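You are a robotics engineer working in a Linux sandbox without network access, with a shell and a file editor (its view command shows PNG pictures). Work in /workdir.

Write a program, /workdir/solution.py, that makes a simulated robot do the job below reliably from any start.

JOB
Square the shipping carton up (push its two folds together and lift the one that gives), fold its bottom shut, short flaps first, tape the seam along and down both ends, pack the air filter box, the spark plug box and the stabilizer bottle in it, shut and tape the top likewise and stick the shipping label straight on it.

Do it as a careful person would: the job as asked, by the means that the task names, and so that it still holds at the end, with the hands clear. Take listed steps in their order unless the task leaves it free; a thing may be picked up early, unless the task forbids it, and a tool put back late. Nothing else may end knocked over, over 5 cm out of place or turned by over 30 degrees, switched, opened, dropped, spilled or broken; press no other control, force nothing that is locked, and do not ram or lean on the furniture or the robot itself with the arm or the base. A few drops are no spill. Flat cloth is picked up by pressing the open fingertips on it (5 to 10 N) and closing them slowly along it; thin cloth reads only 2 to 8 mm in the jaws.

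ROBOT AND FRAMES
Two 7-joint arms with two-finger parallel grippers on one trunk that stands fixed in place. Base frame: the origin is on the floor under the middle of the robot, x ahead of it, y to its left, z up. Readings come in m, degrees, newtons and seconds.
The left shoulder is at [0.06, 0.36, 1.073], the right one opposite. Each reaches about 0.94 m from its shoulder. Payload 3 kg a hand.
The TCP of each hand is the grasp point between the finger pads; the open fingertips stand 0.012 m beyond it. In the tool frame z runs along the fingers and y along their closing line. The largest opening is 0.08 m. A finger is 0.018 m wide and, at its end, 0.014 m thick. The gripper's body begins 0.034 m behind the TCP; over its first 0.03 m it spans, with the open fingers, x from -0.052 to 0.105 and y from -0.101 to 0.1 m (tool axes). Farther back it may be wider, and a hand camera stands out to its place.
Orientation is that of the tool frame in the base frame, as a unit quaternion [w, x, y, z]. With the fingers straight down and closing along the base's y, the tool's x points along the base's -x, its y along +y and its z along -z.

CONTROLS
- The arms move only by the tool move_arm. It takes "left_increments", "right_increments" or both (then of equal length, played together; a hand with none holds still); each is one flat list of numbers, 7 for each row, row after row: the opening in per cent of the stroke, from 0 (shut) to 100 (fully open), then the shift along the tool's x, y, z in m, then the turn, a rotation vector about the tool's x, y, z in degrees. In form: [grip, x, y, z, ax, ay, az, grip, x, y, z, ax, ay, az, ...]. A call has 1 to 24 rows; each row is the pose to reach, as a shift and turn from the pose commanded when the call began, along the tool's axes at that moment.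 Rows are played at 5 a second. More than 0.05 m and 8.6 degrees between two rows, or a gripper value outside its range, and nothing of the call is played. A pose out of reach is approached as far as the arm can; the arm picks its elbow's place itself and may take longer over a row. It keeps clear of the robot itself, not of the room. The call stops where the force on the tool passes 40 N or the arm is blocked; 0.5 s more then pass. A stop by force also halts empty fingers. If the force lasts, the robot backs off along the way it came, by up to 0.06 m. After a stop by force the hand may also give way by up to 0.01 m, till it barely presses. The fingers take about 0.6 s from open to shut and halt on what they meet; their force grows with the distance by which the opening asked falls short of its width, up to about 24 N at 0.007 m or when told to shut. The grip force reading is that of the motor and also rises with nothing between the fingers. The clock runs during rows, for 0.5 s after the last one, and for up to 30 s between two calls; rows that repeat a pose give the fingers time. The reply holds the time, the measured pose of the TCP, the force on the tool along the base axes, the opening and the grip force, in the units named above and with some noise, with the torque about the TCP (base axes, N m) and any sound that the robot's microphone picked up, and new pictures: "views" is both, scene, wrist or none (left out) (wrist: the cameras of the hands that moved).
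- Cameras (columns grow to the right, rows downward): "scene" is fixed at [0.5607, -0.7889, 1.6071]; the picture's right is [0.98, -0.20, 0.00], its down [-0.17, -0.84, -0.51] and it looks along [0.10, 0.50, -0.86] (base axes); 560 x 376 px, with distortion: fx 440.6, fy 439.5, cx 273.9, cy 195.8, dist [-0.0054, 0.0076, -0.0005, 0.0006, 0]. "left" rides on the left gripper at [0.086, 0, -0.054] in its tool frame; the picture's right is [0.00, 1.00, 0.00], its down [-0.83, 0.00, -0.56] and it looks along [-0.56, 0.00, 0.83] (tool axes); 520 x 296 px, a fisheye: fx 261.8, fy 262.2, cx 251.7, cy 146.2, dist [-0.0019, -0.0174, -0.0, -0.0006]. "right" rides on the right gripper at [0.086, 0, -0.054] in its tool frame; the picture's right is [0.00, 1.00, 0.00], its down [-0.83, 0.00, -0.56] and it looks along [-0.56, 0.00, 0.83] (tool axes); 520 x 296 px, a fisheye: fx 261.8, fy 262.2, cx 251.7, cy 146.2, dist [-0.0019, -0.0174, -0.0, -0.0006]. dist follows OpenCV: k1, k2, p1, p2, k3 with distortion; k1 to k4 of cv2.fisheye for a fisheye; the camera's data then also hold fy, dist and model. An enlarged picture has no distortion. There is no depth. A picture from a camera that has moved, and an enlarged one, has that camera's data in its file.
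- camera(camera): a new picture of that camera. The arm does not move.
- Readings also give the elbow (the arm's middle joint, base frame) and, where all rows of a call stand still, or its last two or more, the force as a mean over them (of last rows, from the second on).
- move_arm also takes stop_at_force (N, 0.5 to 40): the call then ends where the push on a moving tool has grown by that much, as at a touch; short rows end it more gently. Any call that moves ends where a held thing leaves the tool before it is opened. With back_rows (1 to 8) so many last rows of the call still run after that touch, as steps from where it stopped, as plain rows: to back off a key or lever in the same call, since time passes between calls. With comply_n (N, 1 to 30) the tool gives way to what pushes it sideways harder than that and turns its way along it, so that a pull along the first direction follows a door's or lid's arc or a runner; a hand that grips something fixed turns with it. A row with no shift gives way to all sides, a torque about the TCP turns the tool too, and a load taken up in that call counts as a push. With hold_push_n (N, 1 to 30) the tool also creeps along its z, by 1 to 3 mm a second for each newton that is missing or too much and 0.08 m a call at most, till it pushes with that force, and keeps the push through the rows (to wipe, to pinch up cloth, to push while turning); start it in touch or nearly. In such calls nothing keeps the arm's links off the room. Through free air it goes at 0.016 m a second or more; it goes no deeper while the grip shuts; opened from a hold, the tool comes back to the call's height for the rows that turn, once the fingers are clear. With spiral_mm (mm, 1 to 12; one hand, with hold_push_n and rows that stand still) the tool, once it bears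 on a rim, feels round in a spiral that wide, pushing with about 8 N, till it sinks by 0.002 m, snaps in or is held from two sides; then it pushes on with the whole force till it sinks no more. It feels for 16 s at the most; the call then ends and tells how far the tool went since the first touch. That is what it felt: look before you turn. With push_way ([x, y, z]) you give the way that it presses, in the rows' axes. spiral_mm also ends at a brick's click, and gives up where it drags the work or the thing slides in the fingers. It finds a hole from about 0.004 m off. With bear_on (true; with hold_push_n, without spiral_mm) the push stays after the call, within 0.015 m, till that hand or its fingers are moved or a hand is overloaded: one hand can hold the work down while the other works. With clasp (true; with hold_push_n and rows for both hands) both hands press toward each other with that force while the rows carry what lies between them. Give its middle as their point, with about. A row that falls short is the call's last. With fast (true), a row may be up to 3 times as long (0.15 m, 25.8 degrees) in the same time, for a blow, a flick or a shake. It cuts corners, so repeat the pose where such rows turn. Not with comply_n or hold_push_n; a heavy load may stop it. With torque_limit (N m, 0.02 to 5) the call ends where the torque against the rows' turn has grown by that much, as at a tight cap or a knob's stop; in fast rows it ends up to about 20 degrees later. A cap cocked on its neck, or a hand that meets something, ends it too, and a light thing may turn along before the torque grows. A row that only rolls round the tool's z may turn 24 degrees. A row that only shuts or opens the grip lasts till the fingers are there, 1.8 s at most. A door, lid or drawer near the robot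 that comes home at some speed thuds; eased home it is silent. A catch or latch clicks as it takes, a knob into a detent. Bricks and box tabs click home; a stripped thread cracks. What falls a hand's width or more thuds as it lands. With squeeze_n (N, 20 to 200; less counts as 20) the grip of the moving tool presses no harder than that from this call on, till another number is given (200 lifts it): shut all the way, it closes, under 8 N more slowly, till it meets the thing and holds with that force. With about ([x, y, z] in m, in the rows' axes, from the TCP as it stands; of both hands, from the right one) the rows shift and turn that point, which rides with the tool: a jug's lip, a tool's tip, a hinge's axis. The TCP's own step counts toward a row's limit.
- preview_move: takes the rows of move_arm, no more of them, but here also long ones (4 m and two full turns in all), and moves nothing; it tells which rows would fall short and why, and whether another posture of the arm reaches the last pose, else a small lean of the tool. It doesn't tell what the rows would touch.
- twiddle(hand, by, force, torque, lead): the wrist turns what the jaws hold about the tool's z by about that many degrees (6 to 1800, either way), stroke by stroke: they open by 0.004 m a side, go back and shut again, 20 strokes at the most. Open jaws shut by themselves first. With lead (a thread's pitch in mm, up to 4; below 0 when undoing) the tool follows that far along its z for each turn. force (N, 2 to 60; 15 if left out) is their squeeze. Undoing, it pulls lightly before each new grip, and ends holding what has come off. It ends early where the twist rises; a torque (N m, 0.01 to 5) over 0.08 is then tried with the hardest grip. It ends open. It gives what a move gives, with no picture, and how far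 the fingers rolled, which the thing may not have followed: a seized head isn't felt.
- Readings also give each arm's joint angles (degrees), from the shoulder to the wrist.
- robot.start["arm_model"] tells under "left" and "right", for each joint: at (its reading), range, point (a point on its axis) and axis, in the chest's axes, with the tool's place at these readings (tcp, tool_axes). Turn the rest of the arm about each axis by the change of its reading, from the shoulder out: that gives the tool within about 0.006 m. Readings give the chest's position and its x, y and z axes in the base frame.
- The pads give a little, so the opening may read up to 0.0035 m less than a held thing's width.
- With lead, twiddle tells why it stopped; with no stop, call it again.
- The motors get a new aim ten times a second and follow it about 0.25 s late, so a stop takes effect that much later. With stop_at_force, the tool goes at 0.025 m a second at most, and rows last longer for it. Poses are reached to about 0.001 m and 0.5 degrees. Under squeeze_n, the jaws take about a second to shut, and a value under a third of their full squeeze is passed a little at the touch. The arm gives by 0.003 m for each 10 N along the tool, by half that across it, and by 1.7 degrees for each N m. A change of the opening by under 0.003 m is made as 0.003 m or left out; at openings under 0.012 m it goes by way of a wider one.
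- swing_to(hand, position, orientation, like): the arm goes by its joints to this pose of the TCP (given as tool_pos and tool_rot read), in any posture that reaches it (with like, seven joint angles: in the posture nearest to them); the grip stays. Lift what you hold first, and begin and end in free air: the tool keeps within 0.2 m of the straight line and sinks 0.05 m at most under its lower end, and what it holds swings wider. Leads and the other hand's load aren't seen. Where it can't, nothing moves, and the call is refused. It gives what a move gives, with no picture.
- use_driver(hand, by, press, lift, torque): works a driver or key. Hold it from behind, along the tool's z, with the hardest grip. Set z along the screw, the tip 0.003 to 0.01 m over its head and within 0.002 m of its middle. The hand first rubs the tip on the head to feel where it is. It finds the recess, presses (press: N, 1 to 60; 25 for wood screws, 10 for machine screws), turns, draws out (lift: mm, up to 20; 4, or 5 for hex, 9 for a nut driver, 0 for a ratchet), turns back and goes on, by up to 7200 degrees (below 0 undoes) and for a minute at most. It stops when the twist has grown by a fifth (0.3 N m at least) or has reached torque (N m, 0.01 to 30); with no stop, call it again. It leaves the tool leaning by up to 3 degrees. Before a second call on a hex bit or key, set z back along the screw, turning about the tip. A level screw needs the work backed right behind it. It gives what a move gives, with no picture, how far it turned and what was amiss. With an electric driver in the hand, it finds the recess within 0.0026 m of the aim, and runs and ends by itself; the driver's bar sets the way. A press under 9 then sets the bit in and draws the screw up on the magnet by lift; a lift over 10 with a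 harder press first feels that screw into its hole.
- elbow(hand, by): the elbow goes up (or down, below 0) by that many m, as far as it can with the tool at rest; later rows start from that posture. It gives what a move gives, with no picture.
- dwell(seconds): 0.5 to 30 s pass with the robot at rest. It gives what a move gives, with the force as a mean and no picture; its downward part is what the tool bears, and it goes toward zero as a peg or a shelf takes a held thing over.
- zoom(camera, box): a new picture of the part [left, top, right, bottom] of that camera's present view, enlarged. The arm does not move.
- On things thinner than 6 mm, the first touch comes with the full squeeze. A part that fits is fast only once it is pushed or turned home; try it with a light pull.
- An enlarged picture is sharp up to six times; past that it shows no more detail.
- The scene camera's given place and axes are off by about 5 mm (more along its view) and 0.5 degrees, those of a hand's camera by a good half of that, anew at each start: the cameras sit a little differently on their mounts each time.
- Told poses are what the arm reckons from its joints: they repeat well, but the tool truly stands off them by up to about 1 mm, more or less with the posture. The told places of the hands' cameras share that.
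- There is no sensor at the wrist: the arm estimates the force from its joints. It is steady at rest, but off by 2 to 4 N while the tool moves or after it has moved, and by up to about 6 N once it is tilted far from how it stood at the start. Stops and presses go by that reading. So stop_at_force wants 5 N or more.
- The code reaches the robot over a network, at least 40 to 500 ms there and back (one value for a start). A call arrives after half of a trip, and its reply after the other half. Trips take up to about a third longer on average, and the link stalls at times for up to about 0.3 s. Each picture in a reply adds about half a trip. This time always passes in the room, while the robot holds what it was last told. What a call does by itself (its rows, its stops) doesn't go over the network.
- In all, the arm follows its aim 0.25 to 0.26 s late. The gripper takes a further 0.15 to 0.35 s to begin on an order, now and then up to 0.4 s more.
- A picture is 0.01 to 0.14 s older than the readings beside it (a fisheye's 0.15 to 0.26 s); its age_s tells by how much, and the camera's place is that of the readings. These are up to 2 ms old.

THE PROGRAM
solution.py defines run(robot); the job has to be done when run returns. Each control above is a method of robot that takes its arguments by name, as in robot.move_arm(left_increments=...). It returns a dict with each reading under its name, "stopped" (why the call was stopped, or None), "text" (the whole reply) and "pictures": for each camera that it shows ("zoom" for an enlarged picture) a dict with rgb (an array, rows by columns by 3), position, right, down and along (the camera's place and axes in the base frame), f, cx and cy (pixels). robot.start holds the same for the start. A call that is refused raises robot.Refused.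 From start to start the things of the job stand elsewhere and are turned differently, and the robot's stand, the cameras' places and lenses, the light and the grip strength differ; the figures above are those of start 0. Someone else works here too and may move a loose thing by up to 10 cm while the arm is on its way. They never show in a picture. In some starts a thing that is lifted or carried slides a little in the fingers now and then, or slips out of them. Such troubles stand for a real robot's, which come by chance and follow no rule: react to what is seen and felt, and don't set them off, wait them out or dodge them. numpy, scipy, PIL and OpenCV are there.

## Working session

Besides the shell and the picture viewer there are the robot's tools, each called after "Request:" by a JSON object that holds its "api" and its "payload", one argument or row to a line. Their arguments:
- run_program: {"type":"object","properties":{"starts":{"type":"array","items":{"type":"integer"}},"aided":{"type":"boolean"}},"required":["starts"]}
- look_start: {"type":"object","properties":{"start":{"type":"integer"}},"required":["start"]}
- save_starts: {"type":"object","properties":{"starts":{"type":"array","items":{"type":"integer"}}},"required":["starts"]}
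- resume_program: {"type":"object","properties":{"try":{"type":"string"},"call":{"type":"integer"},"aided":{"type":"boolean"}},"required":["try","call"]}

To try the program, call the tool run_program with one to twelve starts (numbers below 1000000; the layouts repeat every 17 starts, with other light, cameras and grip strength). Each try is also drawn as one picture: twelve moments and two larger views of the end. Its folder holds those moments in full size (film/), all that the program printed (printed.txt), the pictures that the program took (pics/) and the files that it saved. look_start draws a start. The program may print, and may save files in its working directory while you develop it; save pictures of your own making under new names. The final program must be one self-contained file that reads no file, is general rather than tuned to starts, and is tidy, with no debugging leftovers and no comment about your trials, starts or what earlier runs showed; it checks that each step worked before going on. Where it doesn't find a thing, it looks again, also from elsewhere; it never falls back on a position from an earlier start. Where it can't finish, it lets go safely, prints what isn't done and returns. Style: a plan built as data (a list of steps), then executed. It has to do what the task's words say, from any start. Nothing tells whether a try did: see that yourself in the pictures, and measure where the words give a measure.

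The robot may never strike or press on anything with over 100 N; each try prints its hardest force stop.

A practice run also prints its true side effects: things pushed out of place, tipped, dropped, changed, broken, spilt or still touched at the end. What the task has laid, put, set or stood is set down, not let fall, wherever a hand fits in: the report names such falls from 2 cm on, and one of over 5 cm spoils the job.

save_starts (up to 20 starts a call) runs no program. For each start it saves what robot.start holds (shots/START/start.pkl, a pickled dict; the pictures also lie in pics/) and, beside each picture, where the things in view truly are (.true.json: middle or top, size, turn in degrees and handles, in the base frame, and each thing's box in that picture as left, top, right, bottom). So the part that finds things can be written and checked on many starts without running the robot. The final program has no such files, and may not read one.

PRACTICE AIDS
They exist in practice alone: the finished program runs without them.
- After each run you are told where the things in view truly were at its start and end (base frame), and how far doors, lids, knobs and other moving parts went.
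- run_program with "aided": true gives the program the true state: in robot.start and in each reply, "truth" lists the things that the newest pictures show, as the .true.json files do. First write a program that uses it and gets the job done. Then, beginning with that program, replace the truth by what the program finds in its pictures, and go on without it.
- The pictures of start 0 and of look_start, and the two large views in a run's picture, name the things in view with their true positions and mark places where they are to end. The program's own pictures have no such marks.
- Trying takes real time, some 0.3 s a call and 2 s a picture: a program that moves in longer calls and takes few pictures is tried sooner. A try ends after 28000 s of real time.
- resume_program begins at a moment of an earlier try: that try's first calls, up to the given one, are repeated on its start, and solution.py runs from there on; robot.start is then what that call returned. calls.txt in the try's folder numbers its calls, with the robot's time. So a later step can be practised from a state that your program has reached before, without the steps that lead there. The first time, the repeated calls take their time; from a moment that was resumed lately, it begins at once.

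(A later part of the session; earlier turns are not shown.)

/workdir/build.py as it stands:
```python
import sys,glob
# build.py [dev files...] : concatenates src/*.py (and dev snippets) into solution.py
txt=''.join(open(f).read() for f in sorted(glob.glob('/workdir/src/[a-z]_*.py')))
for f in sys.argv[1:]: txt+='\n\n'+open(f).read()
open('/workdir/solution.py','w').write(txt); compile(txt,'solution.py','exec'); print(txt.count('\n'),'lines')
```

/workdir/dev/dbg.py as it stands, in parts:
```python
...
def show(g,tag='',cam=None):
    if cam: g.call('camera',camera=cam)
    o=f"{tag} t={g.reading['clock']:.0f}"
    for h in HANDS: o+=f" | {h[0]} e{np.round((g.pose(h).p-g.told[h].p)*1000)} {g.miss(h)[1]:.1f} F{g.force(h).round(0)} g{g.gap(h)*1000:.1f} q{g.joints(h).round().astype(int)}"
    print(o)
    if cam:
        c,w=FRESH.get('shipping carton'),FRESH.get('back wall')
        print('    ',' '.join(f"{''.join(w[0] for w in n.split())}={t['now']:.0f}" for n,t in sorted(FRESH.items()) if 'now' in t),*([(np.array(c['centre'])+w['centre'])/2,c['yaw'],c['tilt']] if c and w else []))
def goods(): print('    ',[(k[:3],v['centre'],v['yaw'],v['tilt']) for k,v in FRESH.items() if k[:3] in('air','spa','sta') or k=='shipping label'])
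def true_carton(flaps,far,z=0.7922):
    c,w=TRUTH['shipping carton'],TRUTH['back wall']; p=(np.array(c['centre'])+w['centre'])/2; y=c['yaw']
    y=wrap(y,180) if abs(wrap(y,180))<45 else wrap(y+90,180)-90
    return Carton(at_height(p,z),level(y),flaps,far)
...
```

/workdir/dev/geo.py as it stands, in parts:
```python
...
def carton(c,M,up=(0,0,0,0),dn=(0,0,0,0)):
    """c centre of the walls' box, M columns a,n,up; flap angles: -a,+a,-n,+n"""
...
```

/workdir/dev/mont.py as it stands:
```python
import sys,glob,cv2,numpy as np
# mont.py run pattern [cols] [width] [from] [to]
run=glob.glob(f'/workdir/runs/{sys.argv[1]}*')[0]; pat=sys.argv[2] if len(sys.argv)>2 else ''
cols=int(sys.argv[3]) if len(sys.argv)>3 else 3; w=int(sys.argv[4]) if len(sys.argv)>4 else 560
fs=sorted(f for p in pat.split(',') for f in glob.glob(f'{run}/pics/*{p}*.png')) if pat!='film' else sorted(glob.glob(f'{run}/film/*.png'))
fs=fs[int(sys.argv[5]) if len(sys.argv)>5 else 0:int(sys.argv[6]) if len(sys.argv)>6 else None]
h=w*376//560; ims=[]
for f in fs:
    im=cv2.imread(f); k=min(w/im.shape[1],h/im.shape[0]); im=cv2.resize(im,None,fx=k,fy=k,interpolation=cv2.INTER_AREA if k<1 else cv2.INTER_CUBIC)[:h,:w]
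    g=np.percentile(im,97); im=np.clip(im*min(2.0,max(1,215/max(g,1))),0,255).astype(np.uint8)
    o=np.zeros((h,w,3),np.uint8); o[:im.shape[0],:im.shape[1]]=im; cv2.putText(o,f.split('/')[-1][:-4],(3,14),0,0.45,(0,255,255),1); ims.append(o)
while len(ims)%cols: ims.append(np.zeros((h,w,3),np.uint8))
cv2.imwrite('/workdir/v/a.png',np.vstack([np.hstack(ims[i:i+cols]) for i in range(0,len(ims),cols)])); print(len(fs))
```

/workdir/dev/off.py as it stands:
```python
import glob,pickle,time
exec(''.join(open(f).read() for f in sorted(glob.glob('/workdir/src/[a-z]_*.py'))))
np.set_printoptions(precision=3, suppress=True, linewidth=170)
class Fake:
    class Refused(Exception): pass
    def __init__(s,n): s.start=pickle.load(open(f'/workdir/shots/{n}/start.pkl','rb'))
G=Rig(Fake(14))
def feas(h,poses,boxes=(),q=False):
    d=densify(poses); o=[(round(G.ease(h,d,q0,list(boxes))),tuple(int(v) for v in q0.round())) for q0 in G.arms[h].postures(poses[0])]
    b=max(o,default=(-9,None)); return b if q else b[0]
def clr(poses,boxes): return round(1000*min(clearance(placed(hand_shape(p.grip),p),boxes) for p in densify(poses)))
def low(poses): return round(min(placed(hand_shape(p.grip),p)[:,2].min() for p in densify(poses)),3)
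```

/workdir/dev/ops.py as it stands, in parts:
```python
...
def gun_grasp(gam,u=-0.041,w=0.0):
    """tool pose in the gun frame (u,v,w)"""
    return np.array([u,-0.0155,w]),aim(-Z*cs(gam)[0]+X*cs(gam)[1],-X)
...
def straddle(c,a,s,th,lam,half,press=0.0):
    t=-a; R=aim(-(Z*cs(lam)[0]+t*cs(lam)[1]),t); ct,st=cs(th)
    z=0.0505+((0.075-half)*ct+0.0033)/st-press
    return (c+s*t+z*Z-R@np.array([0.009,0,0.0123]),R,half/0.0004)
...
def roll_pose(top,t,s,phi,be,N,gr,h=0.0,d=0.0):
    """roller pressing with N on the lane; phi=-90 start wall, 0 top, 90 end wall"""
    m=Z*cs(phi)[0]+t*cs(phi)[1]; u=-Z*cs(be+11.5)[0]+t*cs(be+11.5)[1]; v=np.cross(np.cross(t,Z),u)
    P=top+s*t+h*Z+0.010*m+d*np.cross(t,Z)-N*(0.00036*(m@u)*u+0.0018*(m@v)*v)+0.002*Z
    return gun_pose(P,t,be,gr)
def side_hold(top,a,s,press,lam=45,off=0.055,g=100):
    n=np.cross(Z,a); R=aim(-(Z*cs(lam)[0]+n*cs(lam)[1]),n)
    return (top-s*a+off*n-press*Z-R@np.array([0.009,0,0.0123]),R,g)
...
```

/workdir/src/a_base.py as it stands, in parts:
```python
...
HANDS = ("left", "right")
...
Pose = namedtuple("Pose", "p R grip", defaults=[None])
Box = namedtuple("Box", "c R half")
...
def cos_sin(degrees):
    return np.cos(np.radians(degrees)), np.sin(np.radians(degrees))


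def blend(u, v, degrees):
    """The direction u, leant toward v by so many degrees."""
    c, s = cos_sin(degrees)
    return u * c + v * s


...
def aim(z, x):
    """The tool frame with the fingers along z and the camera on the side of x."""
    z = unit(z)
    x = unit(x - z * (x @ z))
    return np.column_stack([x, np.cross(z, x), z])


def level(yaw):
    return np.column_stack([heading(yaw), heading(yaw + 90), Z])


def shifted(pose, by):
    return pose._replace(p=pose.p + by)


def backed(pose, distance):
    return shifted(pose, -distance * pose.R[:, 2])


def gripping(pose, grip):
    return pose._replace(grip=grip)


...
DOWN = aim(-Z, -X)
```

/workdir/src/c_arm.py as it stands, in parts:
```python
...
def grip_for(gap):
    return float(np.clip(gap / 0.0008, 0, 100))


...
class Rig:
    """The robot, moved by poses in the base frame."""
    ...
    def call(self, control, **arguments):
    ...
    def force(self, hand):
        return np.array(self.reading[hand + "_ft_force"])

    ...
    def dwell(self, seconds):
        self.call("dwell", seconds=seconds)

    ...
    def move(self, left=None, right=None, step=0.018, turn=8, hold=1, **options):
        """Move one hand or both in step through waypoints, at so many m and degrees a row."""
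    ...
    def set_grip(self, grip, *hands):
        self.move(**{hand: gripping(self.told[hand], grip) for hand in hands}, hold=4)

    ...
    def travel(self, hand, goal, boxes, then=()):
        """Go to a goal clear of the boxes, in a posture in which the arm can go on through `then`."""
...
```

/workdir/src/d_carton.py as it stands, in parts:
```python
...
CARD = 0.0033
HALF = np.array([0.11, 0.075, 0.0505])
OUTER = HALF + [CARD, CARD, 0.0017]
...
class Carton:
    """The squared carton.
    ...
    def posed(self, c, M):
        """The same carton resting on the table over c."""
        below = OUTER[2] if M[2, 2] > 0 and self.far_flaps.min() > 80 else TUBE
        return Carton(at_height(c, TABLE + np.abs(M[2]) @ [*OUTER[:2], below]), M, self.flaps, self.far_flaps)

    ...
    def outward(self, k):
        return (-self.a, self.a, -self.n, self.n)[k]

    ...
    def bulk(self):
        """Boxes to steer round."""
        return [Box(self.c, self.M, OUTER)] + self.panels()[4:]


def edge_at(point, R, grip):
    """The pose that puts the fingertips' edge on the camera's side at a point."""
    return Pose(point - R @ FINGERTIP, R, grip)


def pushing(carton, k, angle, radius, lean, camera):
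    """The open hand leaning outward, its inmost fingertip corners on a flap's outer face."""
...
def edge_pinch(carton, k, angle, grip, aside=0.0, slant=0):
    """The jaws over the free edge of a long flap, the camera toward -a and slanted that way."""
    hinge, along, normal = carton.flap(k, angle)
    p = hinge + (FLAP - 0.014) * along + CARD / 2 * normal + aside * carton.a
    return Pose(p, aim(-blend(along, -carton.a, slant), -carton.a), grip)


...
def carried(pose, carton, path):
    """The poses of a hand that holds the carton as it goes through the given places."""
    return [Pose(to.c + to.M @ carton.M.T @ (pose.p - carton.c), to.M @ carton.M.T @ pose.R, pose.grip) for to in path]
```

View /workdir/v/a.png

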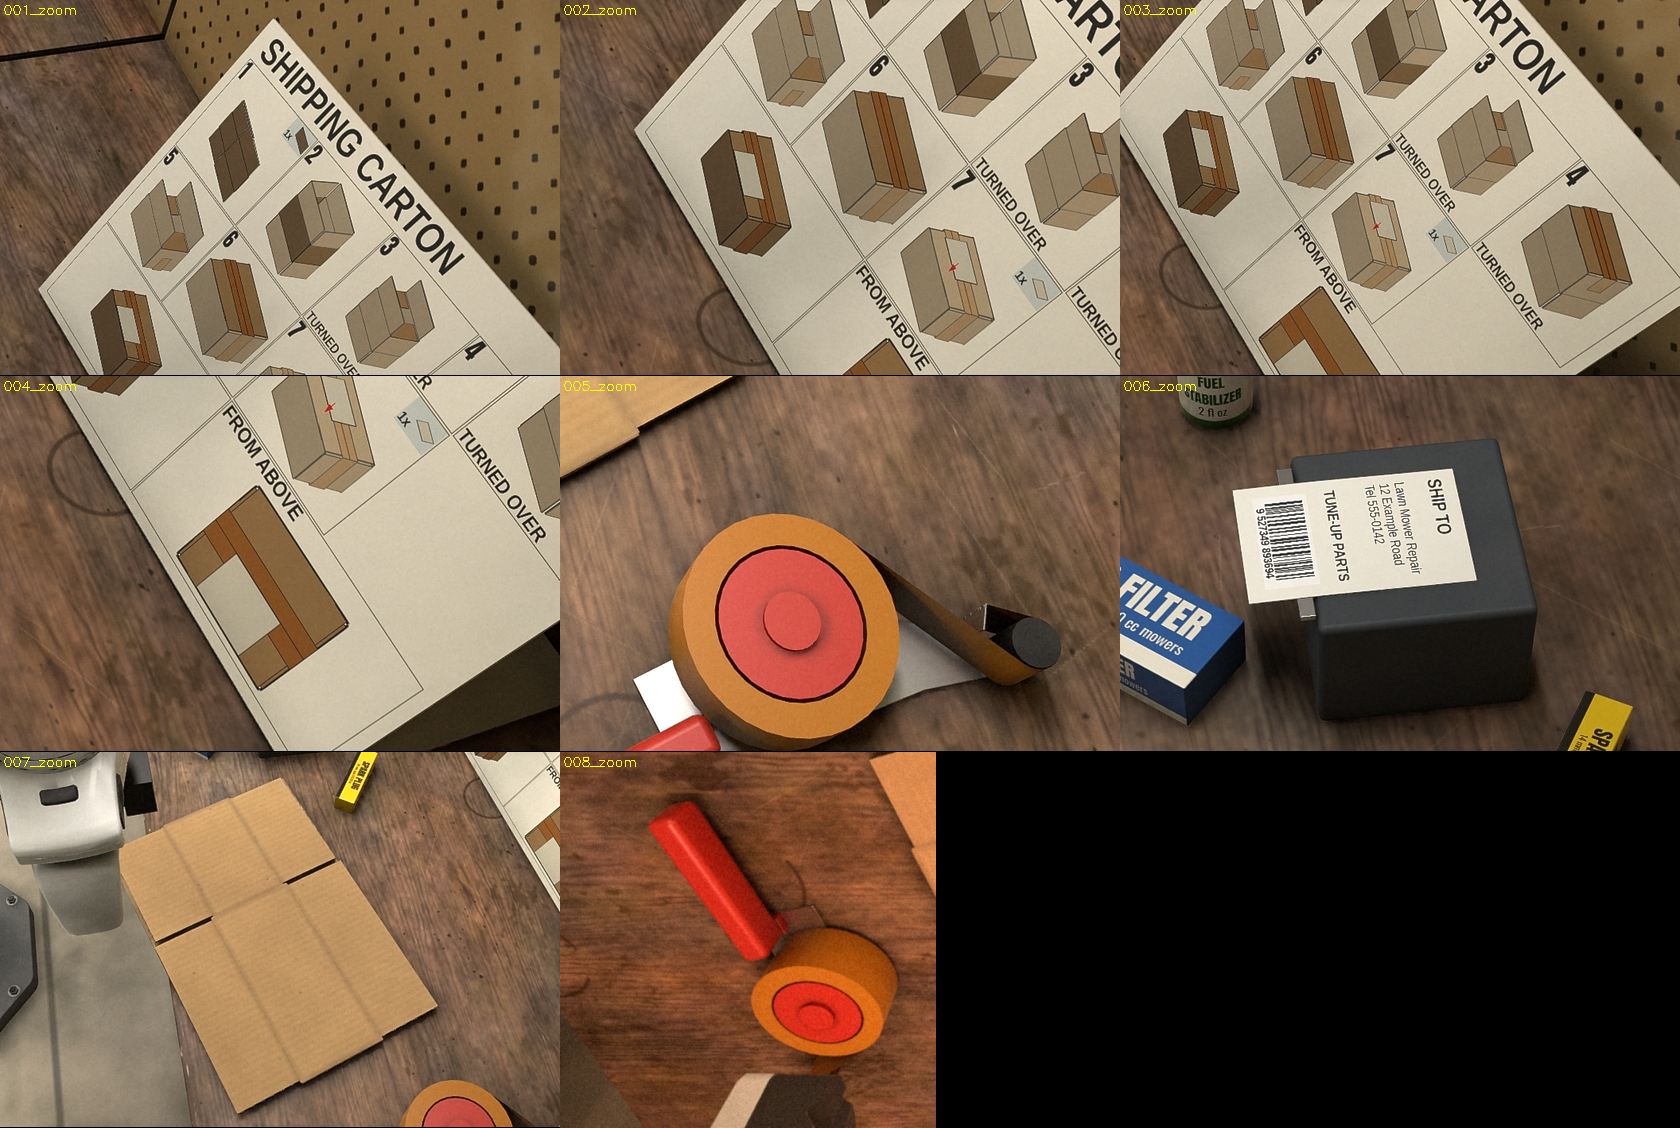

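```bash
cd /workdir && for r in 039 040 041 042 043 044; do echo "=== $r"; awk '/^def run/{f=1} f' runs/${r}_start14/solution.py; head -c 300 runs/${r}_start14/calls.txt | head -3; done; python3 - <<'E'
import json
d=json.load(open('/workdir/shots/0/pics/000_scene.true.json'))
print(type(d), d.keys() if isinstance(d,dict) else '')
for x in (d if isinstance(d,list) else d['things']): print(x)
E
```

```text
=== 039
def run(robot):
    b=Bot(robot); b.grip={'left':100,'right':100}
    a=X; n=Y; t=-a; c=np.array([0.7015,-0.249,0.866]); top=c+0.0538*Z
    G=rot(Z,1); g0=np.array([0.797,-0.508,0.769]); gr=gun_grasp(0,w=0.004); P,R=g0+G@gr[0],G@gr[1]
    b.move(right=[(b.cmd['right'][0]+[0,-0.08,0.0],None,70),(P+0.15*Z,R,70)]); print(b.q('right'))
    b.move(right=(P,R,70),hold=1); b.move(right=(P,R,0),hold=4); b.show('grip')
    b.move(right=(P+0.03*Z,R,0),step=0.01,hold=1); b.show('lift'); print(b.fresh.get('red tape gun'))
    W=[straddle(c,a,0.07,th,35,h,p) for th,h,p in[(25,.04,0),(40,.04,0),(50,.036,0),(60,.03,0),(75,.022,0),(90,.018,0),(90,.018,0.005)]]
    b.move(right=(P+[-0.05,-0.03,0.36],R,0),hold=1)
    b.swing('left',W[0][0]+0.05*Z,W[0][1],like=[50,48,0,62,-35,52,70]); b.show('swing'); print(b.q('left'))
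    b.move(left=W[0],hold=2)
    b.move(left=W[1:4],step=0.006,hold=1,views='wrist'); b.rep('60')
    b.move(left=W[4:],step=0.004,hold=2,views='wrist'); b.rep('90')
    g=lambda s,h,be,d=0: gun_pose(top+s*t+h*Z+d*n,t,be,gr)
    w=g(-0.14,0.05,-12,-0.06)
    b.swing('right',w[0],w[1],like=[-26,70,44,47,49,84,65]); b.show('swing'); print(b.q('right'))
    b.move(right=[g(-0.14,0.05,-10),g(-0.14,-0.045,-10)],step=0.02,hold=2,views='both'); b.rep('ready'); print(b.fresh.get('red tape gun'),b.q('right'))
    f0=b.force('right')
    for s in(-0.126,-0.123,-0.120,-0.117,-0.114,-0.111):
        b.move(right=g(s,-0.045,-10),step=0.003,hold=2); b.brief('right',f's {s}',f0)
        if (b.force('right')-f0)[0]>5: break
    print('S',s)
    for h in(-0.035,-0.02,-0.008):
        b.move(right=g(s,h,-10),step=0.003,hold=2); b.brief('right',f'h {h}',f0)
    b.look(top-0.11*t,0.08,b.cam('scene')); b.rep()
1 0.1 s camera
2 3.0 s move_arm
3 5.6 s move_arm
=== 040
def run(robot):
    b=Bot(robot); b.grip={'left':45,'right':0}
    a=X; n=Y; t=-a; c=np.array([0.7015,-0.249,0.866]); top=c+0.0538*Z; gr=gun_grasp(0,w=0.004)
    b.cmd['left']=straddle(c,a,0.07,90,35,.018,0.005)[:2]
    b.move(left=straddle(c,a,0.07,90,35,.018,0.008),hold=2); b.rep('press'); b.brief('left')
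    top=top-0.001*Y
    g=lambda s,h,be,d=0: gun_pose(top+s*t+h*Z+d*n,t,be,gr)
    for w in(g(-0.02,0.05,-30,-0.2),g(-0.14,0.03,-15,-0.1),g(-0.14,0.03,-10)):
        b.move(right=w,hold=1); b.brief('right'); print(b.q('right'))
    b.move(right=g(-0.14,-0.045,-10),step=0.02,hold=2,views='both'); b.brief('right','ready'); print(b.fresh.get('red tape gun'),b.q('right'))
    f0=b.force('right')
    for s in(-0.126,-0.123,-0.120,-0.117,-0.114,-0.111):
        b.move(right=g(s,-0.045,-10),step=0.003,hold=2); b.brief('right',f's {s}',f0)
        if (b.force('right')-f0)[0]>5: break
    print('S',s)
    for h in(-0.035,-0.02,-0.008):
        b.move(right=g(s,h,-10),step=0.003,hold=2); b.brief('right',f'h {h}',f0)
    b.look(top-0.11*t,0.08,b.cam('scene')); b.rep()
1 0.1 s camera
2 3.0 s move_arm
3 5.6 s move_arm
=== 041
def run(robot):
    b=Bot(robot); b.grip={'left':45,'right':0}
    a=X; n=Y; t=-a; c=np.array([0.7015,-0.249,0.866]); top=c+0.0538*Z; gr=gun_grasp(0,w=0.004)
    b.cmd['left']=straddle(c,a,0.07,90,35,.018,0.008)[:2]
    top=top-0.001*Y
    g=lambda s,h,be,d=0: gun_pose(top+s*t+h*Z+d*n,t,be,gr)
    b.cmd['right']=g(-0.114,-0.008,-10)[:2]; f0=np.array([1.6,-0.5,-1.2])
    for s,h in((-0.114,0.002),(-0.108,0.007),(-0.100,0.009),(-0.09,0.009),(-0.08,0.008),(-0.05,0.008),(-0.02,0.008),(0.0,0.008)):
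        b.move(right=g(s,h,-10),step=0.004,hold=2); b.brief('right',f'{s} {h}',f0)
    b.rep(); b.brief('left'); print(b.q('right'))
    for k in(0.003,0.0,-0.005,-0.012,-0.03):
        b.move(left=straddle(c,a,0.07,90,35,.018,k),step=0.004,hold=2,views='wrist'); b.rep(k)
    b.look(top-0.05*t,0.1,b.cam('scene')); b.rep()
1 0.1 s camera
2 3.0 s move_arm
3 5.6 s move_arm
=== 042
def run(robot):
    b=Bot(robot); b.grip={'left':45,'right':0}
    a=X; n=Y; t=-a; c=np.array([0.7015,-0.2495,0.8665]); top=c+0.0522*Z; gr=gun_grasp(0,w=0.004)
    b.cmd['right']=gun_pose(np.array([0.7015,-0.25,0.9278]),t,-10,gr)[:2]; f0=np.array([1.6,-0.5,-1.2])
    print(b.last['right_grasp_force'],b.last['left_grasp_force'])
    p,R=b.cmd['left']
    b.move(left=[(p+0.08*Y+0.02*Z,R,100),sh(side_hold(top,a,0.02,-0.05),0.08*Y),side_hold(top,a,0.02,-0.01)],hold=1); b.brief('left'); print(b.q('left'))
    b.move(left=side_hold(top,a,0.02,0.008),step=0.004,hold=2,views='both'); b.brief('left'); b.rep()
    r=lambda s,phi,be,N,h=0: roll_pose(top,t,s,phi,be,N,gr,h)
    for w,tag in((r(0.06,0,-10,8),'60'),(r(0.100,0,-15,7),'100'),(r(0.107,10,-20,6),'10'),(r(0.107,30,-30,6),'30'),(r(0.1133,35,-33,6,-0.004),'35'),(r(0.1133,60,-48,6,-0.004),'60'),(r(0.1133,90,-62,6,-0.004),'90'),(r(0.1133,90,-62,6,-0.025),'h25'),(r(0.1133,90,-62,6,-0.05),'h50')):
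        b.move(right=w,step=0.006,turn=3,hold=2); b.brief('right',tag,f0)
    b.rep(); b.brief('left'); print(b.q('right')); b.lookat('left',top+0.1133*t-0.03*Z,0.08)
    for be in(-52,-46,-42,-38,-34,-30):
        b.move(right=r(0.1133,90,be,4,-0.05),step=0.006,turn=2,hold=2); b.brief('right',f'be {be}',f0)
    sc=b.cam('scene'); b.look(top+0.1*t,0.1,sc); b.rep()
1 0.1 s camera
2 3.0 s move_arm
3 5.6 s move_arm
=== 043
def run(robot):
    b=Bot(robot); b.grip={'left':100,'right':0}
    a=X; n=Y; t=-a; c=np.array([0.7015,-0.2495,0.8665]); top=c+0.0522*Z; gr=gun_grasp(0,w=0.004)
    r=lambda s,phi,be,N,h=0: roll_pose(top,t,s,phi,be,N,gr,h); f0=np.array([1.6,-0.5,-1.2])
    g=lambda s,h,be: gun_pose(top+s*t+(h+0.002)*Z,t,be,gr)
    b.cmd['right']=r(0.100,0,-15,7)[:2]; b.cmd['left']=side_hold(top,a,0.02,0.008)[:2]
    b.move(left=side_hold(top,a,0.02,0.014),step=0.004,hold=2); b.brief('left')
    for w,tag in((r(0.107,0,-15,6),'107'),(g(0.118,0.010,-25),'a'),(g(0.129,0.006,-45),'b'),(g(0.131,-0.014,-60),'c'),(r(0.1133,90,-60,0,-0.014),'0N'),(r(0.1133,90,-60,3,-0.014),'3N'),(r(0.1133,90,-60,6,-0.014),'6N'),(r(0.1133,90,-60,6,-0.03),'h30'),(r(0.1133,90,-60,6,-0.05),'h50')):
        b.move(right=w,step=0.006,turn=3,hold=2); b.brief('right',tag,f0)
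    b.rep(); b.brief('left'); print(b.q('right')); b.cam('left')
    for be in(-52,-46,-42,-38,-34,-30):
        b.move(right=r(0.1133,90,be,3,-0.05),step=0.006,turn=2,hold=2); b.brief('right',f'be {be}',f0)
    b.cam('left'); b.rep()
1 0.1 s camera
2 3.0 s move_arm
3 5.6 s move_arm
=== 044
def run(robot):
    b=Bot(robot); b.grip={'left':100,'right':0}
    a=X; n=Y; t=-a; c=np.array([0.703,-0.250,0.8665]); top=c+0.0522*Z; gr=gun_grasp(0,w=0.004)
    g=lambda s,h,be,d=0: gun_pose(top+s*t+(h+0.002)*Z+d*n,t,be,gr)
    G=rot(Z,1); g0=np.array([0.797,-0.508,0.769]); P,R=g0+G@gr[0],G@gr[1]
    b.move(right=[g(0.15,-0.04,-45),g(0.15,0.04,-45)],step=0.02,hold=1); b.brief('right')
    b.move(left=[side_hold(top,a,0.02,-0.03),sh(side_hold(top,a,0.06,-0.15),0.08*Y)],hold=2,views='wrist')
    b.move(right=[g(0.05,0.06,-35,-0.2),(P+[-0.05,-0.03,0.36],R),(P+0.03*Z,R)],hold=1); b.brief('right'); print(b.q('right'))
    b.move(right=(P+0.001*Z,R),step=0.01,hold=1); b.brief('right')
    b.move(right=[(P+0.001*Z,R,70)]*4+[(P+0.15*Z,R,70)],hold=1); print(b.fresh.get('red tape gun'))
    b.move(right=(np.array([0.55,-0.25,1.10]),DOWN,100),hold=3,views='both'); b.lookat('right',top,0.15)
    b.move(right=(np.array([0.45,-0.25,0.95]),rot(Y,-30)@DOWN,100),hold=3,views='wrist'); b.lookat('right',top+0.11*t,0.08)
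    b.move(right=(np.array([0.45,-0.50,1.1]),DOWN,100),hold=3); b.look(top,0.15,b.cam('scene')); b.rep()
1 0.1 s camera
2 3.0 s move_arm
3 5.6 s move_arm
<class 'dict'> dict_keys(['time_s', 'things'])
{'name': 'shipping carton', 'centre': [0.63, -0.319, 0.742], 'size': [0.22, 0.101, 0.004], 'yaw': -74.0, 'tilt': 0, 'foot_top_z': [0.74, 0.743]}
{'name': 'air filter box', 'centre': [0.607, -0.07, 0.756], 'size': [0.115, 0.054, 0.032], 'yaw': -45.0, 'tilt': 0, 'foot_top_z': [0.74, 0.772], 'box': [206, 103, 257, 145]}
{'name': 'shipping carton inside', 'top': [0.587, -0.332, 0.818], 'size': [0.208, 0.138], 'yaw': -74.0}
{'name': 'spark plug box', 'centre': [0.814, -0.211, 0.753], 'size': [0.09, 0.026, 0.026], 'yaw': -126.0, 'tilt': 0, 'foot_top_z': [0.74, 0.766], 'box': [315, 137, 340, 175]}
{'name': 'stabilizer bottle', 'centre': [0.684, 0.096, 0.779], 'size': [0.042, 0.042, 0.079], 'yaw': -14.0, 'tilt': 0, 'foot_top_z': [0.74, 0.819], 'box': [242, 50, 259, 81]}
{'name': 'shipping label', 'centre': [0.725, -0.084, 0.815], 'size': [0.076, 0.114, 0.0], 'yaw': -94.0, 'tilt': 0, 'foot_top_z': [0.814, 0.816], 'box': [255, 90, 307, 119]}
{'name': 'shipping carton back bottom flap', 'centre': [0.586, -0.488, 0.751], 'handles': [[0.567, -0.531, 0.751]], 'moves': 'turns', 'axis': [0.28, -0.96, 0.0], 'pivot': [0.623, -0.477, 0.751], 'now': 0.0, 'shut_open': [90.0, 0.0], 'box': [214, 234, 297, 343]}
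{'name': 'shipping carton front bottom flap', 'centre': [0.544, -0.344, 0.742], 'handles': [[0.506, -0.318, 0.742]], 'moves': 'turns', 'axis': [-0.28, 0.96, 0.0], 'pivot': [0.581, -0.333, 0.742], 'now': 0.0, 'shut_open': [90.0, 0.0], 'box': [196, 210, 246, 278]}
{'name': 'shipping carton left bottom flap', 'centre': [0.538, -0.309, 0.748], 'handles': [[0.516, -0.34, 0.749]], 'moves': 'turns', 'axis': [0.28, -0.96, 0.03], 'pivot': [0.575, -0.299, 0.748], 'now': 0.0, 'shut_open': [90.0, 0.0], 'box': [194, 182, 248, 247]}
{'name': 'label feeder', 'centre': [0.751, -0.086, 0.777], 'size': [0.12, 0.118, 0.075], 'yaw': -94.0, 'tilt': 0, 'foot_top_z': [0.74, 0.815], 'box': [264, 83, 319, 144]}
{'name': 'shipping carton back wall', 'centre': [0.671, -0.463, 0.751], 'moves': 'turns', 'axis': [-0.96, -0.28, 0.0], 'pivot': [0.702, -0.569, 0.749], 'now': 178.0, 'shut_open': [90.0, 0.0], 'box': [246, 213, 343, 326]}
{'name': 'shipping carton left wall', 'centre': [0.62, -0.286, 0.748], 'moves': 'turns', 'axis': [-0.96, -0.28, 0.0], 'pivot': [0.641, -0.358, 0.749], 'now': 2.0, 'shut_open': [90.0, 0.0], 'box': [219, 166, 286, 233]}
{'name': 'shipping carton back top flap', 'centre': [0.757, -0.439, 0.751], 'handles': [[0.785, -0.43, 0.751]], 'moves': 'turns', 'axis': [-0.28, 0.96, 0.0], 'pivot': [0.72, -0.449, 0.751], 'now': 0.0, 'shut_open': [90.0, 0.0], 'box': [290, 201, 374, 299]}
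{'name': 'shipping carton front top flap', 'centre': [0.715, -0.295, 0.742], 'handles': [[0.744, -0.286, 0.742]], 'moves': 'turns', 'axis': [0.28, -0.96, 0.0], 'pivot': [0.678, -0.305, 0.742], 'now': 0.0, 'shut_open': [90.0, 0.0], 'box': [286, 155, 317, 214]}
{'name': 'shipping carton left top flap', 'centre': [0.702, -0.262, 0.748], 'handles': [[0.73, -0.254, 0.748]], 'moves': 'turns', 'axis': [-0.28, 0.96, -0.03], 'pivot': [0.665, -0.273, 0.748], 'now': 0.0, 'shut_open': [90.0, 0.0], 'box': [257, 154, 316, 213]}
```

```bash
cd /workdir && cat > src/e_tools.py <<'E'


def straddling(carton, angle, half_gap_, press=0.0):
    """One fingertip on each long flap, near the +a end, the hand leaning back over the seam."""
    c, s = cos_sin(angle)
    height = HALF[2] + ((HALF[1] - half_gap_) * c + CARD) / s - press
    R = aim(-blend(Z, -carton.a, 35), -carton.a)
    return edge_at(carton.c - 0.07 * carton.a + height * Z, R, grip_for(2 * half_gap_))


def holding_down(carton, along, press):
    """Both fingertips on the +n long flap beside the tape's lane, the hand leaning away from it."""
    point = carton.c + along * carton.a + 0.055 * carton.n + (OUTER[2] - press) * Z
    return edge_at(point, aim(-blend(Z, carton.n, 45), carton.n), 100)


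# ---------------------------------------------------------------- the tape gun

ROLLER = np.array([0.143, -0.053, 0.0])
GUN_GRASP = Pose(np.array([-0.041, -0.0155, 0.004]), DOWN)


def gun_hand(origin, G, grip=0):
    """The pose of the hand that holds the gun when the gun's own frame is (origin, G)."""
    return Pose(origin + G @ GUN_GRASP.p, G @ GUN_GRASP.R, grip)


def rolling(carton, along, height, tilt, aside=0.0):
    """The gun upright over the seam, its roller so far along it (toward -a) and over the top."""
    t = -carton.a
    u, v = blend(-Z, t, tilt), blend(-t, -Z, tilt)
    G = np.column_stack([u, v, np.cross(u, v)])
    roller = carton.c + along * t + (OUTER[2] + 0.002 + height) * Z + aside * carton.n
    return gun_hand(roller - G @ ROLLER, G)


def pressing(carton, along, height, tilt, normal, force):
    """As rolling, with the roller on a face at that place, allowing for how the arm gives."""
    t = -carton.a
    stiff, soft = blend(-Z, t, tilt + 11.5), blend(-t, -Z, tilt + 11.5)
    give = 0.00036 * (normal @ stiff) * stiff + 0.0018 * (normal @ soft) * soft
    return shifted(rolling(carton, along, height, tilt), 0.010 * normal - force * give)
E
python3 - <<'E'
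import sys; sys.path.insert(0,'/workdir/dev')
exec(open('/workdir/dev/off.py').read())
import ops
K=Carton([0.7,-0.25,0.866],level(0)); top=K.c+0.0522*Z; gr=ops.gun_grasp(0,w=0.004)
print(ops.roll_pose(top,-X,0.1133,90,-60,6,gr,-0.03)[0],pressing(K,0.1133,-0.03,-60,-X,6).p)
print(ops.roll_pose(top,-X,0.06,0,-10,8,gr)[0],pressing(K,0.06,0,-10,Z,8).p)
print(ops.straddle(K.c,X,0.07,40,35,.04)[0],straddling(K,40,.04).p)
print(ops.side_hold(top,X,0.02,0.014)[0],holding_down(K,-0.02,0.014).p)
E
cat > /tmp/e.py <<'E'
fixed=[Box(np.array([0.889,0.025,0.7775]),level(-108),np.array([.06,.06,.04]))]
PARK={'left':Pose(np.array([0.5,0.2,1.08]),DOWN,100),'right':Pose(np.array([0.5,-0.5,1.08]),DOWN,100)}
def both(g,K,paths):
    for h in('right','left'): g.travel(h,paths[h][0],K.bulk()+fixed,paths[h][1:])
def see(g,fl):
    g.call('camera',camera='right'); g.call('camera',camera='left'); K=true_carton(fl,(90,)*4); return K
def turn(g,K,k,c,yaw):
    th=K.flaps[k]; P=edge_pinch(K,k,th,0)
    path=carried(P,K,[K.posed(K.c+(c-K.c)*f,level(K.yaw+(yaw-K.yaw)*f)) for f in np.linspace(0,1,11)])
    g.travel('left',PARK['left'],K.bulk()+fixed)
    g.travel('right',backed(gripping(P,50),0.045),K.bulk()+fixed,path); g.move(right=gripping(P,50)); g.set_grip(0,'right')
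    g.move(right=[shifted(p,0.002*Z) for p in path]+[path[-1]],turn=6); g.set_grip(40,'right'); g.move(right=backed(g.told['right'],0.05)); show(g,'turned','right')
def run(robot):
    g=Rig(robot)
    K=Carton([0.66,-0.2485,0.7922],level(-90),(-43,-43,-14,-17),(90,)*4)
    def S(ths): return {h:[shifted(pushing(K,k,t,np.interp(t,[0,60,135],[.062,.05,.04]),np.interp(t,[-45,0,135],[62,45,25]),-K.n),-0.015*K.n) for t in ths] for k,h in enumerate(HANDS)}
    g.move(**S([135]),step=0.01)
    for t in(140,144,148):
        g.move(**S([t]),step=0.005); show(g,t,'right')
    g.dwell(15)
    w=S([135,115,100,80,60,30]); g.move(**{h:w[h]+[shifted(w[h][-1],0.04*Z+0.03*K.outward(k))] for k,h in enumerate(HANDS)}); show(g,'free','right'); goods()
    K=see(g,(80,80,-14,-17)); turn(g,K,2,np.array([0.68,-0.25,0]),0); K=see(g,K.flaps)
    def L(ths): return {h:[pushing(K,k,t,np.interp(t,[0,76],[.06,.05]),np.interp(t,[-30,0,76],[55,50,40]),K.outward(k)) for t in ths] for k,h in((3,'left'),(2,'right'))}
    both(g,K,L([-28,0,40,84]))
    g.move(**L([-15,0,12]),step=0.01)
    for t in(20,27,34,41,50,65,84):
        g.move(**L([t]),step=0.006); show(g,t,'right')
        if abs(g.force('left')[1])>24: return
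    g.dwell(8); w=L([60,40,25]); g.move(**{h:w[h]+[shifted(w[h][-1],0.04*Z+0.04*K.outward(k))] for k,h in((3,'left'),(2,'right'))}); show(g,'free','right'); goods()
E
python3 build.py dev/dbg.py /tmp/e.py
```

```text
[ 0.4421 -0.254   1.019 ] [ 0.4421 -0.254   1.019 ]
[ 0.6453 -0.254   1.115 ] [ 0.6453 -0.254   1.115 ]
[ 0.6303 -0.25    0.9786] [ 0.6303 -0.25    0.9786]
[ 0.68   -0.1927  0.9193] [ 0.68   -0.1927  0.9193]
647 lines
```

Request:
{"api": "resume_program", "payload": {
  "try": "057_start14",
  "call": 262,
  "aided": true
}}

```text
start 14: the program ran to its end; ended at 654 s after 43 calls; force stops 0; side effects: none; picture: runs/059_start14/film.png
truly, at the start (base frame, m): shipping carton middle [0.665, -0.193, 0.742], turned -93.0 degrees; air filter box middle [0.626, 0.103, 0.756], turned 55.0 degrees; shipping carton inside top [0.62, -0.191, 0.818], turned -93.0 degrees; spark plug box middle [0.751, 0.049, 0.753], turned 20.0 degrees; stabilizer bottle middle [0.834, 0.151, 0.779], turned 73.0 degrees; shipping label middle [0.865, 0.033, 0.815], turned -108.0 degrees; shipping carton back bottom flap middle [0.568, -0.338, 0.751], turned to 0.0 degrees (shut 90.0, open 0.0); shipping carton front bottom flap middle [0.576, -0.189, 0.742], turned to 0.0 degrees (shut 90.0, open 0.0); shipping carton left bottom flap middle [0.581, -0.154, 0.748], turned to 0.0 degrees (shut 90.0, open 0.0); shipping carton back wall middle [0.657, -0.343, 0.751], turned to 178.0 degrees (shut 90.0, open 0.0); shipping carton right bottom flap middle [0.571, -0.374, 0.744], turned to -0.0 degrees (shut 90.0, open 0.0); shipping carton left wall middle [0.666, -0.158, 0.748], turned to 2.0 degrees (shut 90.0, open 0.0); shipping carton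 right wall middle [0.655, -0.378, 0.744], turned to 2.0 degrees (shut 90.0, open 0.0); shipping carton back top flap middle [0.746, -0.347, 0.751], turned to 0.0 degrees (shut 90.0, open 0.0); shipping carton front top flap middle [0.753, -0.198, 0.742], turned to 0.0 degrees (shut 90.0, open 0.0); shipping carton left top flap middle [0.751, -0.162, 0.748], turned to 0.0 degrees (shut 90.0, open 0.0)
truly, at the end (base frame, m): shipping carton middle [0.677, -0.176, 0.792], turned 0.0 degrees; shipping label middle [0.865, 0.033, 0.815], turned -108.0 degrees; shipping carton back top flap middle [0.678, -0.302, 0.87], turned to 45.3 degrees (shut 90.0, open 0.0); shipping carton front top flap middle [0.677, -0.202, 0.87], turned to 44.6 degrees (shut 90.0, open 0.0); shipping carton back wall middle [0.678, -0.329, 0.792], turned to 90.2 degrees (shut 90.0, open 0.0); shipping carton left top flap middle [0.604, -0.253, 0.84], turned to 88.4 degrees (shut 90.0, open 0.0); shipping carton right top flap middle [0.751, -0.252, 0.84], turned to 88.9 degrees (shut 90.0, open 0.0); shipping carton left wall middle [0.566, -0.253, 0.792], turned to 89.8 degrees (shut 90.0, open 0.0); red tape gun middle [0.801, -0.516, 0.769], turned -15.0 degrees; label feeder middle [0.889, 0.025, 0.777], turned -108.0 degrees; carton leaflet middle [1.103, -0.222, 0.873], turned -93.0 degrees
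truly, parts that move: shipping carton back bottom flap turns from 90 (shut) to 0 (open) degrees: 0 at the start, 0 to 90 on the way, 90 at the end; shipping carton front bottom flap turns from 90 (shut) to 0 (open) degrees: 0 at the start, 0 to 90 on the way, 90 at the end; shipping carton left bottom flap turns from 90 (shut) to 0 (open) degrees: 0 at the start, 0 to 89.7 on the way, 89.7 at the end; shipping carton back wall turns from 90 (shut) to 0 (open) degrees: 178 at the start, 90.1 to 178 on the way, 90.2 at the end; shipping carton right bottom flap turns from 90 (shut) to 0 (open) degrees: -0 at the start, -0 to 89.8 on the way, 89.7 at the end; shipping carton left wall turns from 90 (shut) to 0 (open) degrees: 2 at the start, 2 to 89.8 on the way, 89.8 at the end; shipping carton right wall turns from 90 (shut) to 0 (open) degrees: 2 at the start, 2 to 89.9 on the way, 89.8 at the end; shipping carton back top flap turns from 90 (shut) to 0 (open) degrees: 0 at the start, -14.1 to 81.8 on the way, 45.3 at the end
0), ('sta', [0.649, -0.258, 0.783], -126.0, 0), ('shi', [0.865, 0.033, 0.815], -108.0, 0)]
turned t=621 | l e[-0.  0.  1.] 0.3 F[-2.  0.  0.] g80.0 q[ 68 -20 -45 132 -16  63  33] | r e[-0. -2. -1.] 0.3 F[-0. -0.  1.] g32.4 q[  0  20  -3 110  19  52 -14]
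     bbf=90 btf=-14 bw=90 ftf=-17 lbf=90 ltf=88 lw=90 rbf=90 rtf=89 rw=90 [ 0.678 -0.252  0.792] 0.0 90
20 t=634 | l e[ 1.  2. -0.] 0.3 F[0. 4. 2.] g80.0 q[  54   56  -27   72   84   53 -101] | r e[-0.  0.  0.] 0.3 F[ 1. -3.  4.] g79.6 q[ -22   31   16  106   46   60 -127]
     btf=21 bw=90 ftf=18 ltf=88 lw=90 rtf=89 rw=90 [ 0.678 -0.253  0.792] 0.0 90
27 t=636 | l e[1. 2. 0.] 0.3 F[0. 4. 2.] g80.0 q[  54   57  -27   71   83   53 -100] | r e[ 0. -0.  1.] 0.2 F[ 2. -4.  3.] g79.6 q[ -21   31   16  107   46   59 -127]
     btf=28 bw=90 ftf=25 ltf=88 lw=90 rtf=89 rw=90 [ 0.678 -0.253  0.792] 0.0 90
34 t=637 | l e[1. 2. 0.] 0.2 F[2. 3. 2.] g79.8 q[ 54  58 -28  69  82  53 -98] | r e[ 0. -0.  1.] 0.1 F[-0. -2.  5.] g79.6 q[ -20   31   16  107   45   58 -126]
     bbf=90 btf=34 bw=90 ftf=32 ltf=88 lw=90 rtf=89 rw=90 [ 0.6775 -0.2525  0.792 ] 0.0 90
41 t=638 | l e[ 1.  2. -2.] 0.3 F[-1.  6.  1.] g80.0 q[ 54  59 -28  67  81  53 -96] | r e[-0. -1. -0.] 0.3 F[ 2. -5.  3.] g79.6 q[ -20   31   16  108   45   56 -126]
     bbf=90 btf=41 bw=90 ftf=40 ltf=88 lw=90 rtf=89 rw=90 [ 0.6775 -0.252   0.792 ] 0.0 90
50 t=640 | l e[ 1.  4. -1.] 0.3 F[ 2.  8. -0.] g80.0 q[ 55  61 -28  63  79  53 -93] | r e[ 0. -2. -0.] 0.3 F[ 1. -6.  3.] g79.8 q[ -18   31   16  108   44   55 -124]
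     bbf=90 btf=48 bw=90 ftf=48 ltf=88 lw=90 rtf=89 rw=90 [ 0.678 -0.252  0.792] 0.0 90
65 t=641 | l e[1. 4. 0.] 0.4 F[1. 6. 1.] g80.0 q[ 55  64 -29  59  77  53 -90] | r e[ 0. -2.  1.] 0.2 F[ 1. -5.  4.] g79.6 q[ -16   31   16  109   43   52 -123]
     btf=64 bw=90 ftf=62 ltf=88 lw=90 rtf=89 rw=90 [ 0.6775 -0.253   0.792 ] 0.0 90
84 t=643 | l e[1. 2. 2.] 0.2 F[2. 3. 6.] g79.8 q[ 54  67 -29  56  75  52 -87] | r e[-0. -0.  1.] 0.2 F[-0. -1.  7.] g79.5 q[ -15   33   16  109   43   50 -123]
     btf=82 bw=90 ftf=80 ltf=89 lw=90 rtf=89 rw=90 [ 0.6775 -0.253   0.792 ] 0.0 90
free t=654 | l e[ 0.  0. -1.] 0.1 F[-0.  1.  2.] g80.0 q[  54   48  -29   79   81   55 -102] | r e[ 0.  1. -0.] 0.4 F[ 1. -0.  2.] g79.6 q[ -24   28   15  105   43   66 -126]
     btf=45 bw=90 ftf=45 ltf=88 lw=90 rtf=89 rw=90 [ 0.6775 -0.2525  0.792 ] 0.0 90
     [('air', [0.639, -0.264, 0.763], 91.0, 0), ('sta', [0.688, -0.263, 0.783], -36.0, 0), ('shi', [0.865, 0.033, 0.815], -108.0, 0)]
```

```bash
cd /workdir && head -14 runs/059_start14/printed.txt; tail -2 runs/059_start14/calls.txt; python3 dev/mont.py 059 right 4 420
```

```text
140 t=579 | l e[-0. -1.  0.] 0.3 F[-0. -3.  2.] g80.0 q[ 60  58 -30  80  66  47  -2] | r e[-0.  1.  0.] 0.2 F[1. 4. 2.] g80.0 q[ 19  37 -27 113  56  52 -46]
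     btf=-14 bw=90 ftf=-17 ltf=137 lw=90 rbf=90 rtf=138 rw=90 [ 0.66  -0.248  0.792] -90.0 90
144 t=580 | l e[ 0. -0.  1.] 0.2 F[-1. -3.  2.] g80.0 q[ 59  58 -30  80  66  47  -3] | r e[-0.  0.  0.] 0.2 F[1. 3. 4.] g80.0 q[ 19  37 -27 112  56  52 -47]
     btf=-14 bw=90 ftf=-17 ltf=141 lw=90 rbf=90 rtf=142 rw=90 [ 0.66  -0.248  0.792] -90.0 90
148 t=581 | l e[0. 1. 1.] 0.2 F[-1. -2.  2.] g80.0 q[ 59  58 -30  80  67  46  -3] | r e[ 0. -1.  0.] 0.2 F[0. 0. 6.] g80.0 q[ 19  38 -27 112  57  52 -47]
     btf=-14 bw=90 ftf=-17 ltf=146 lw=90 rbf=90 rtf=146 rw=90 [ 0.66  -0.248  0.792] -90.0 90
free t=599 | l e[ 1.  1. -0.] 0.3 F[ 1.  3. -0.] g80.0 q[ 54  41 -27  94  76  50 -17] | r e[ 0. -2.  0.] 0.4 F[ 1. -0.  1.] g80.0 q[  8  29 -27 109  55  72 -48]
     bbf=90 btf=-14 bw=90 ftf=-17 ltf=88 lw=90 rbf=90 rtf=89 rw=90 [ 0.66   -0.2485  0.792 ] -90.0 90
     [('air', [0.649, -0.21, 0.763], 1.0, 0), ('sta', [0.649, -0.258, 0.783], -126.0, 0), ('shi', [0.865, 0.033, 0.815], -108.0, 0)]
turned t=621 | l e[-0.  0.  1.] 0.3 F[-2.  0.  0.] g80.0 q[ 68 -20 -45 132 -16  63  33] | r e[-0. -2. -1.] 0.3 F[-0. -0.  1.] g32.4 q[  0  20  -3 110  19  52 -14]
     bbf=90 btf=-14 bw=90 ftf=-17 lbf=90 ltf=88 lw=90 rbf=90 rtf=89 rw=90 [ 0.678 -0.252  0.792] 0.0 90
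20 t=634 | l e[ 1.  2. -0.] 0.3 F[0. 4. 2.] g80.0 q[  54   56  -27   72   84   53 -101] | r e[-0.  0.  0.] 0.3 F[ 1. -3.  4.] g79.6 q[ -22   31   16  106   46   60 -127]
     btf=21 bw=90 ftf=18 ltf=88 lw=90 rtf=89 rw=90 [ 0.678 -0.253  0.792] 0.0 90
27 t=636 | l e[1. 2. 0.] 0.3 F[0. 4. 2.] g80.0 q[  54   57  -27   71   83   53 -100] | r e[ 0. -0.  1.] 0.2 F[ 2. -4.  3.] g79.6 q[ -21   31   16  107   46   59 -127]
304 654.0 s move_arm
305 654.1 s camera
16
```

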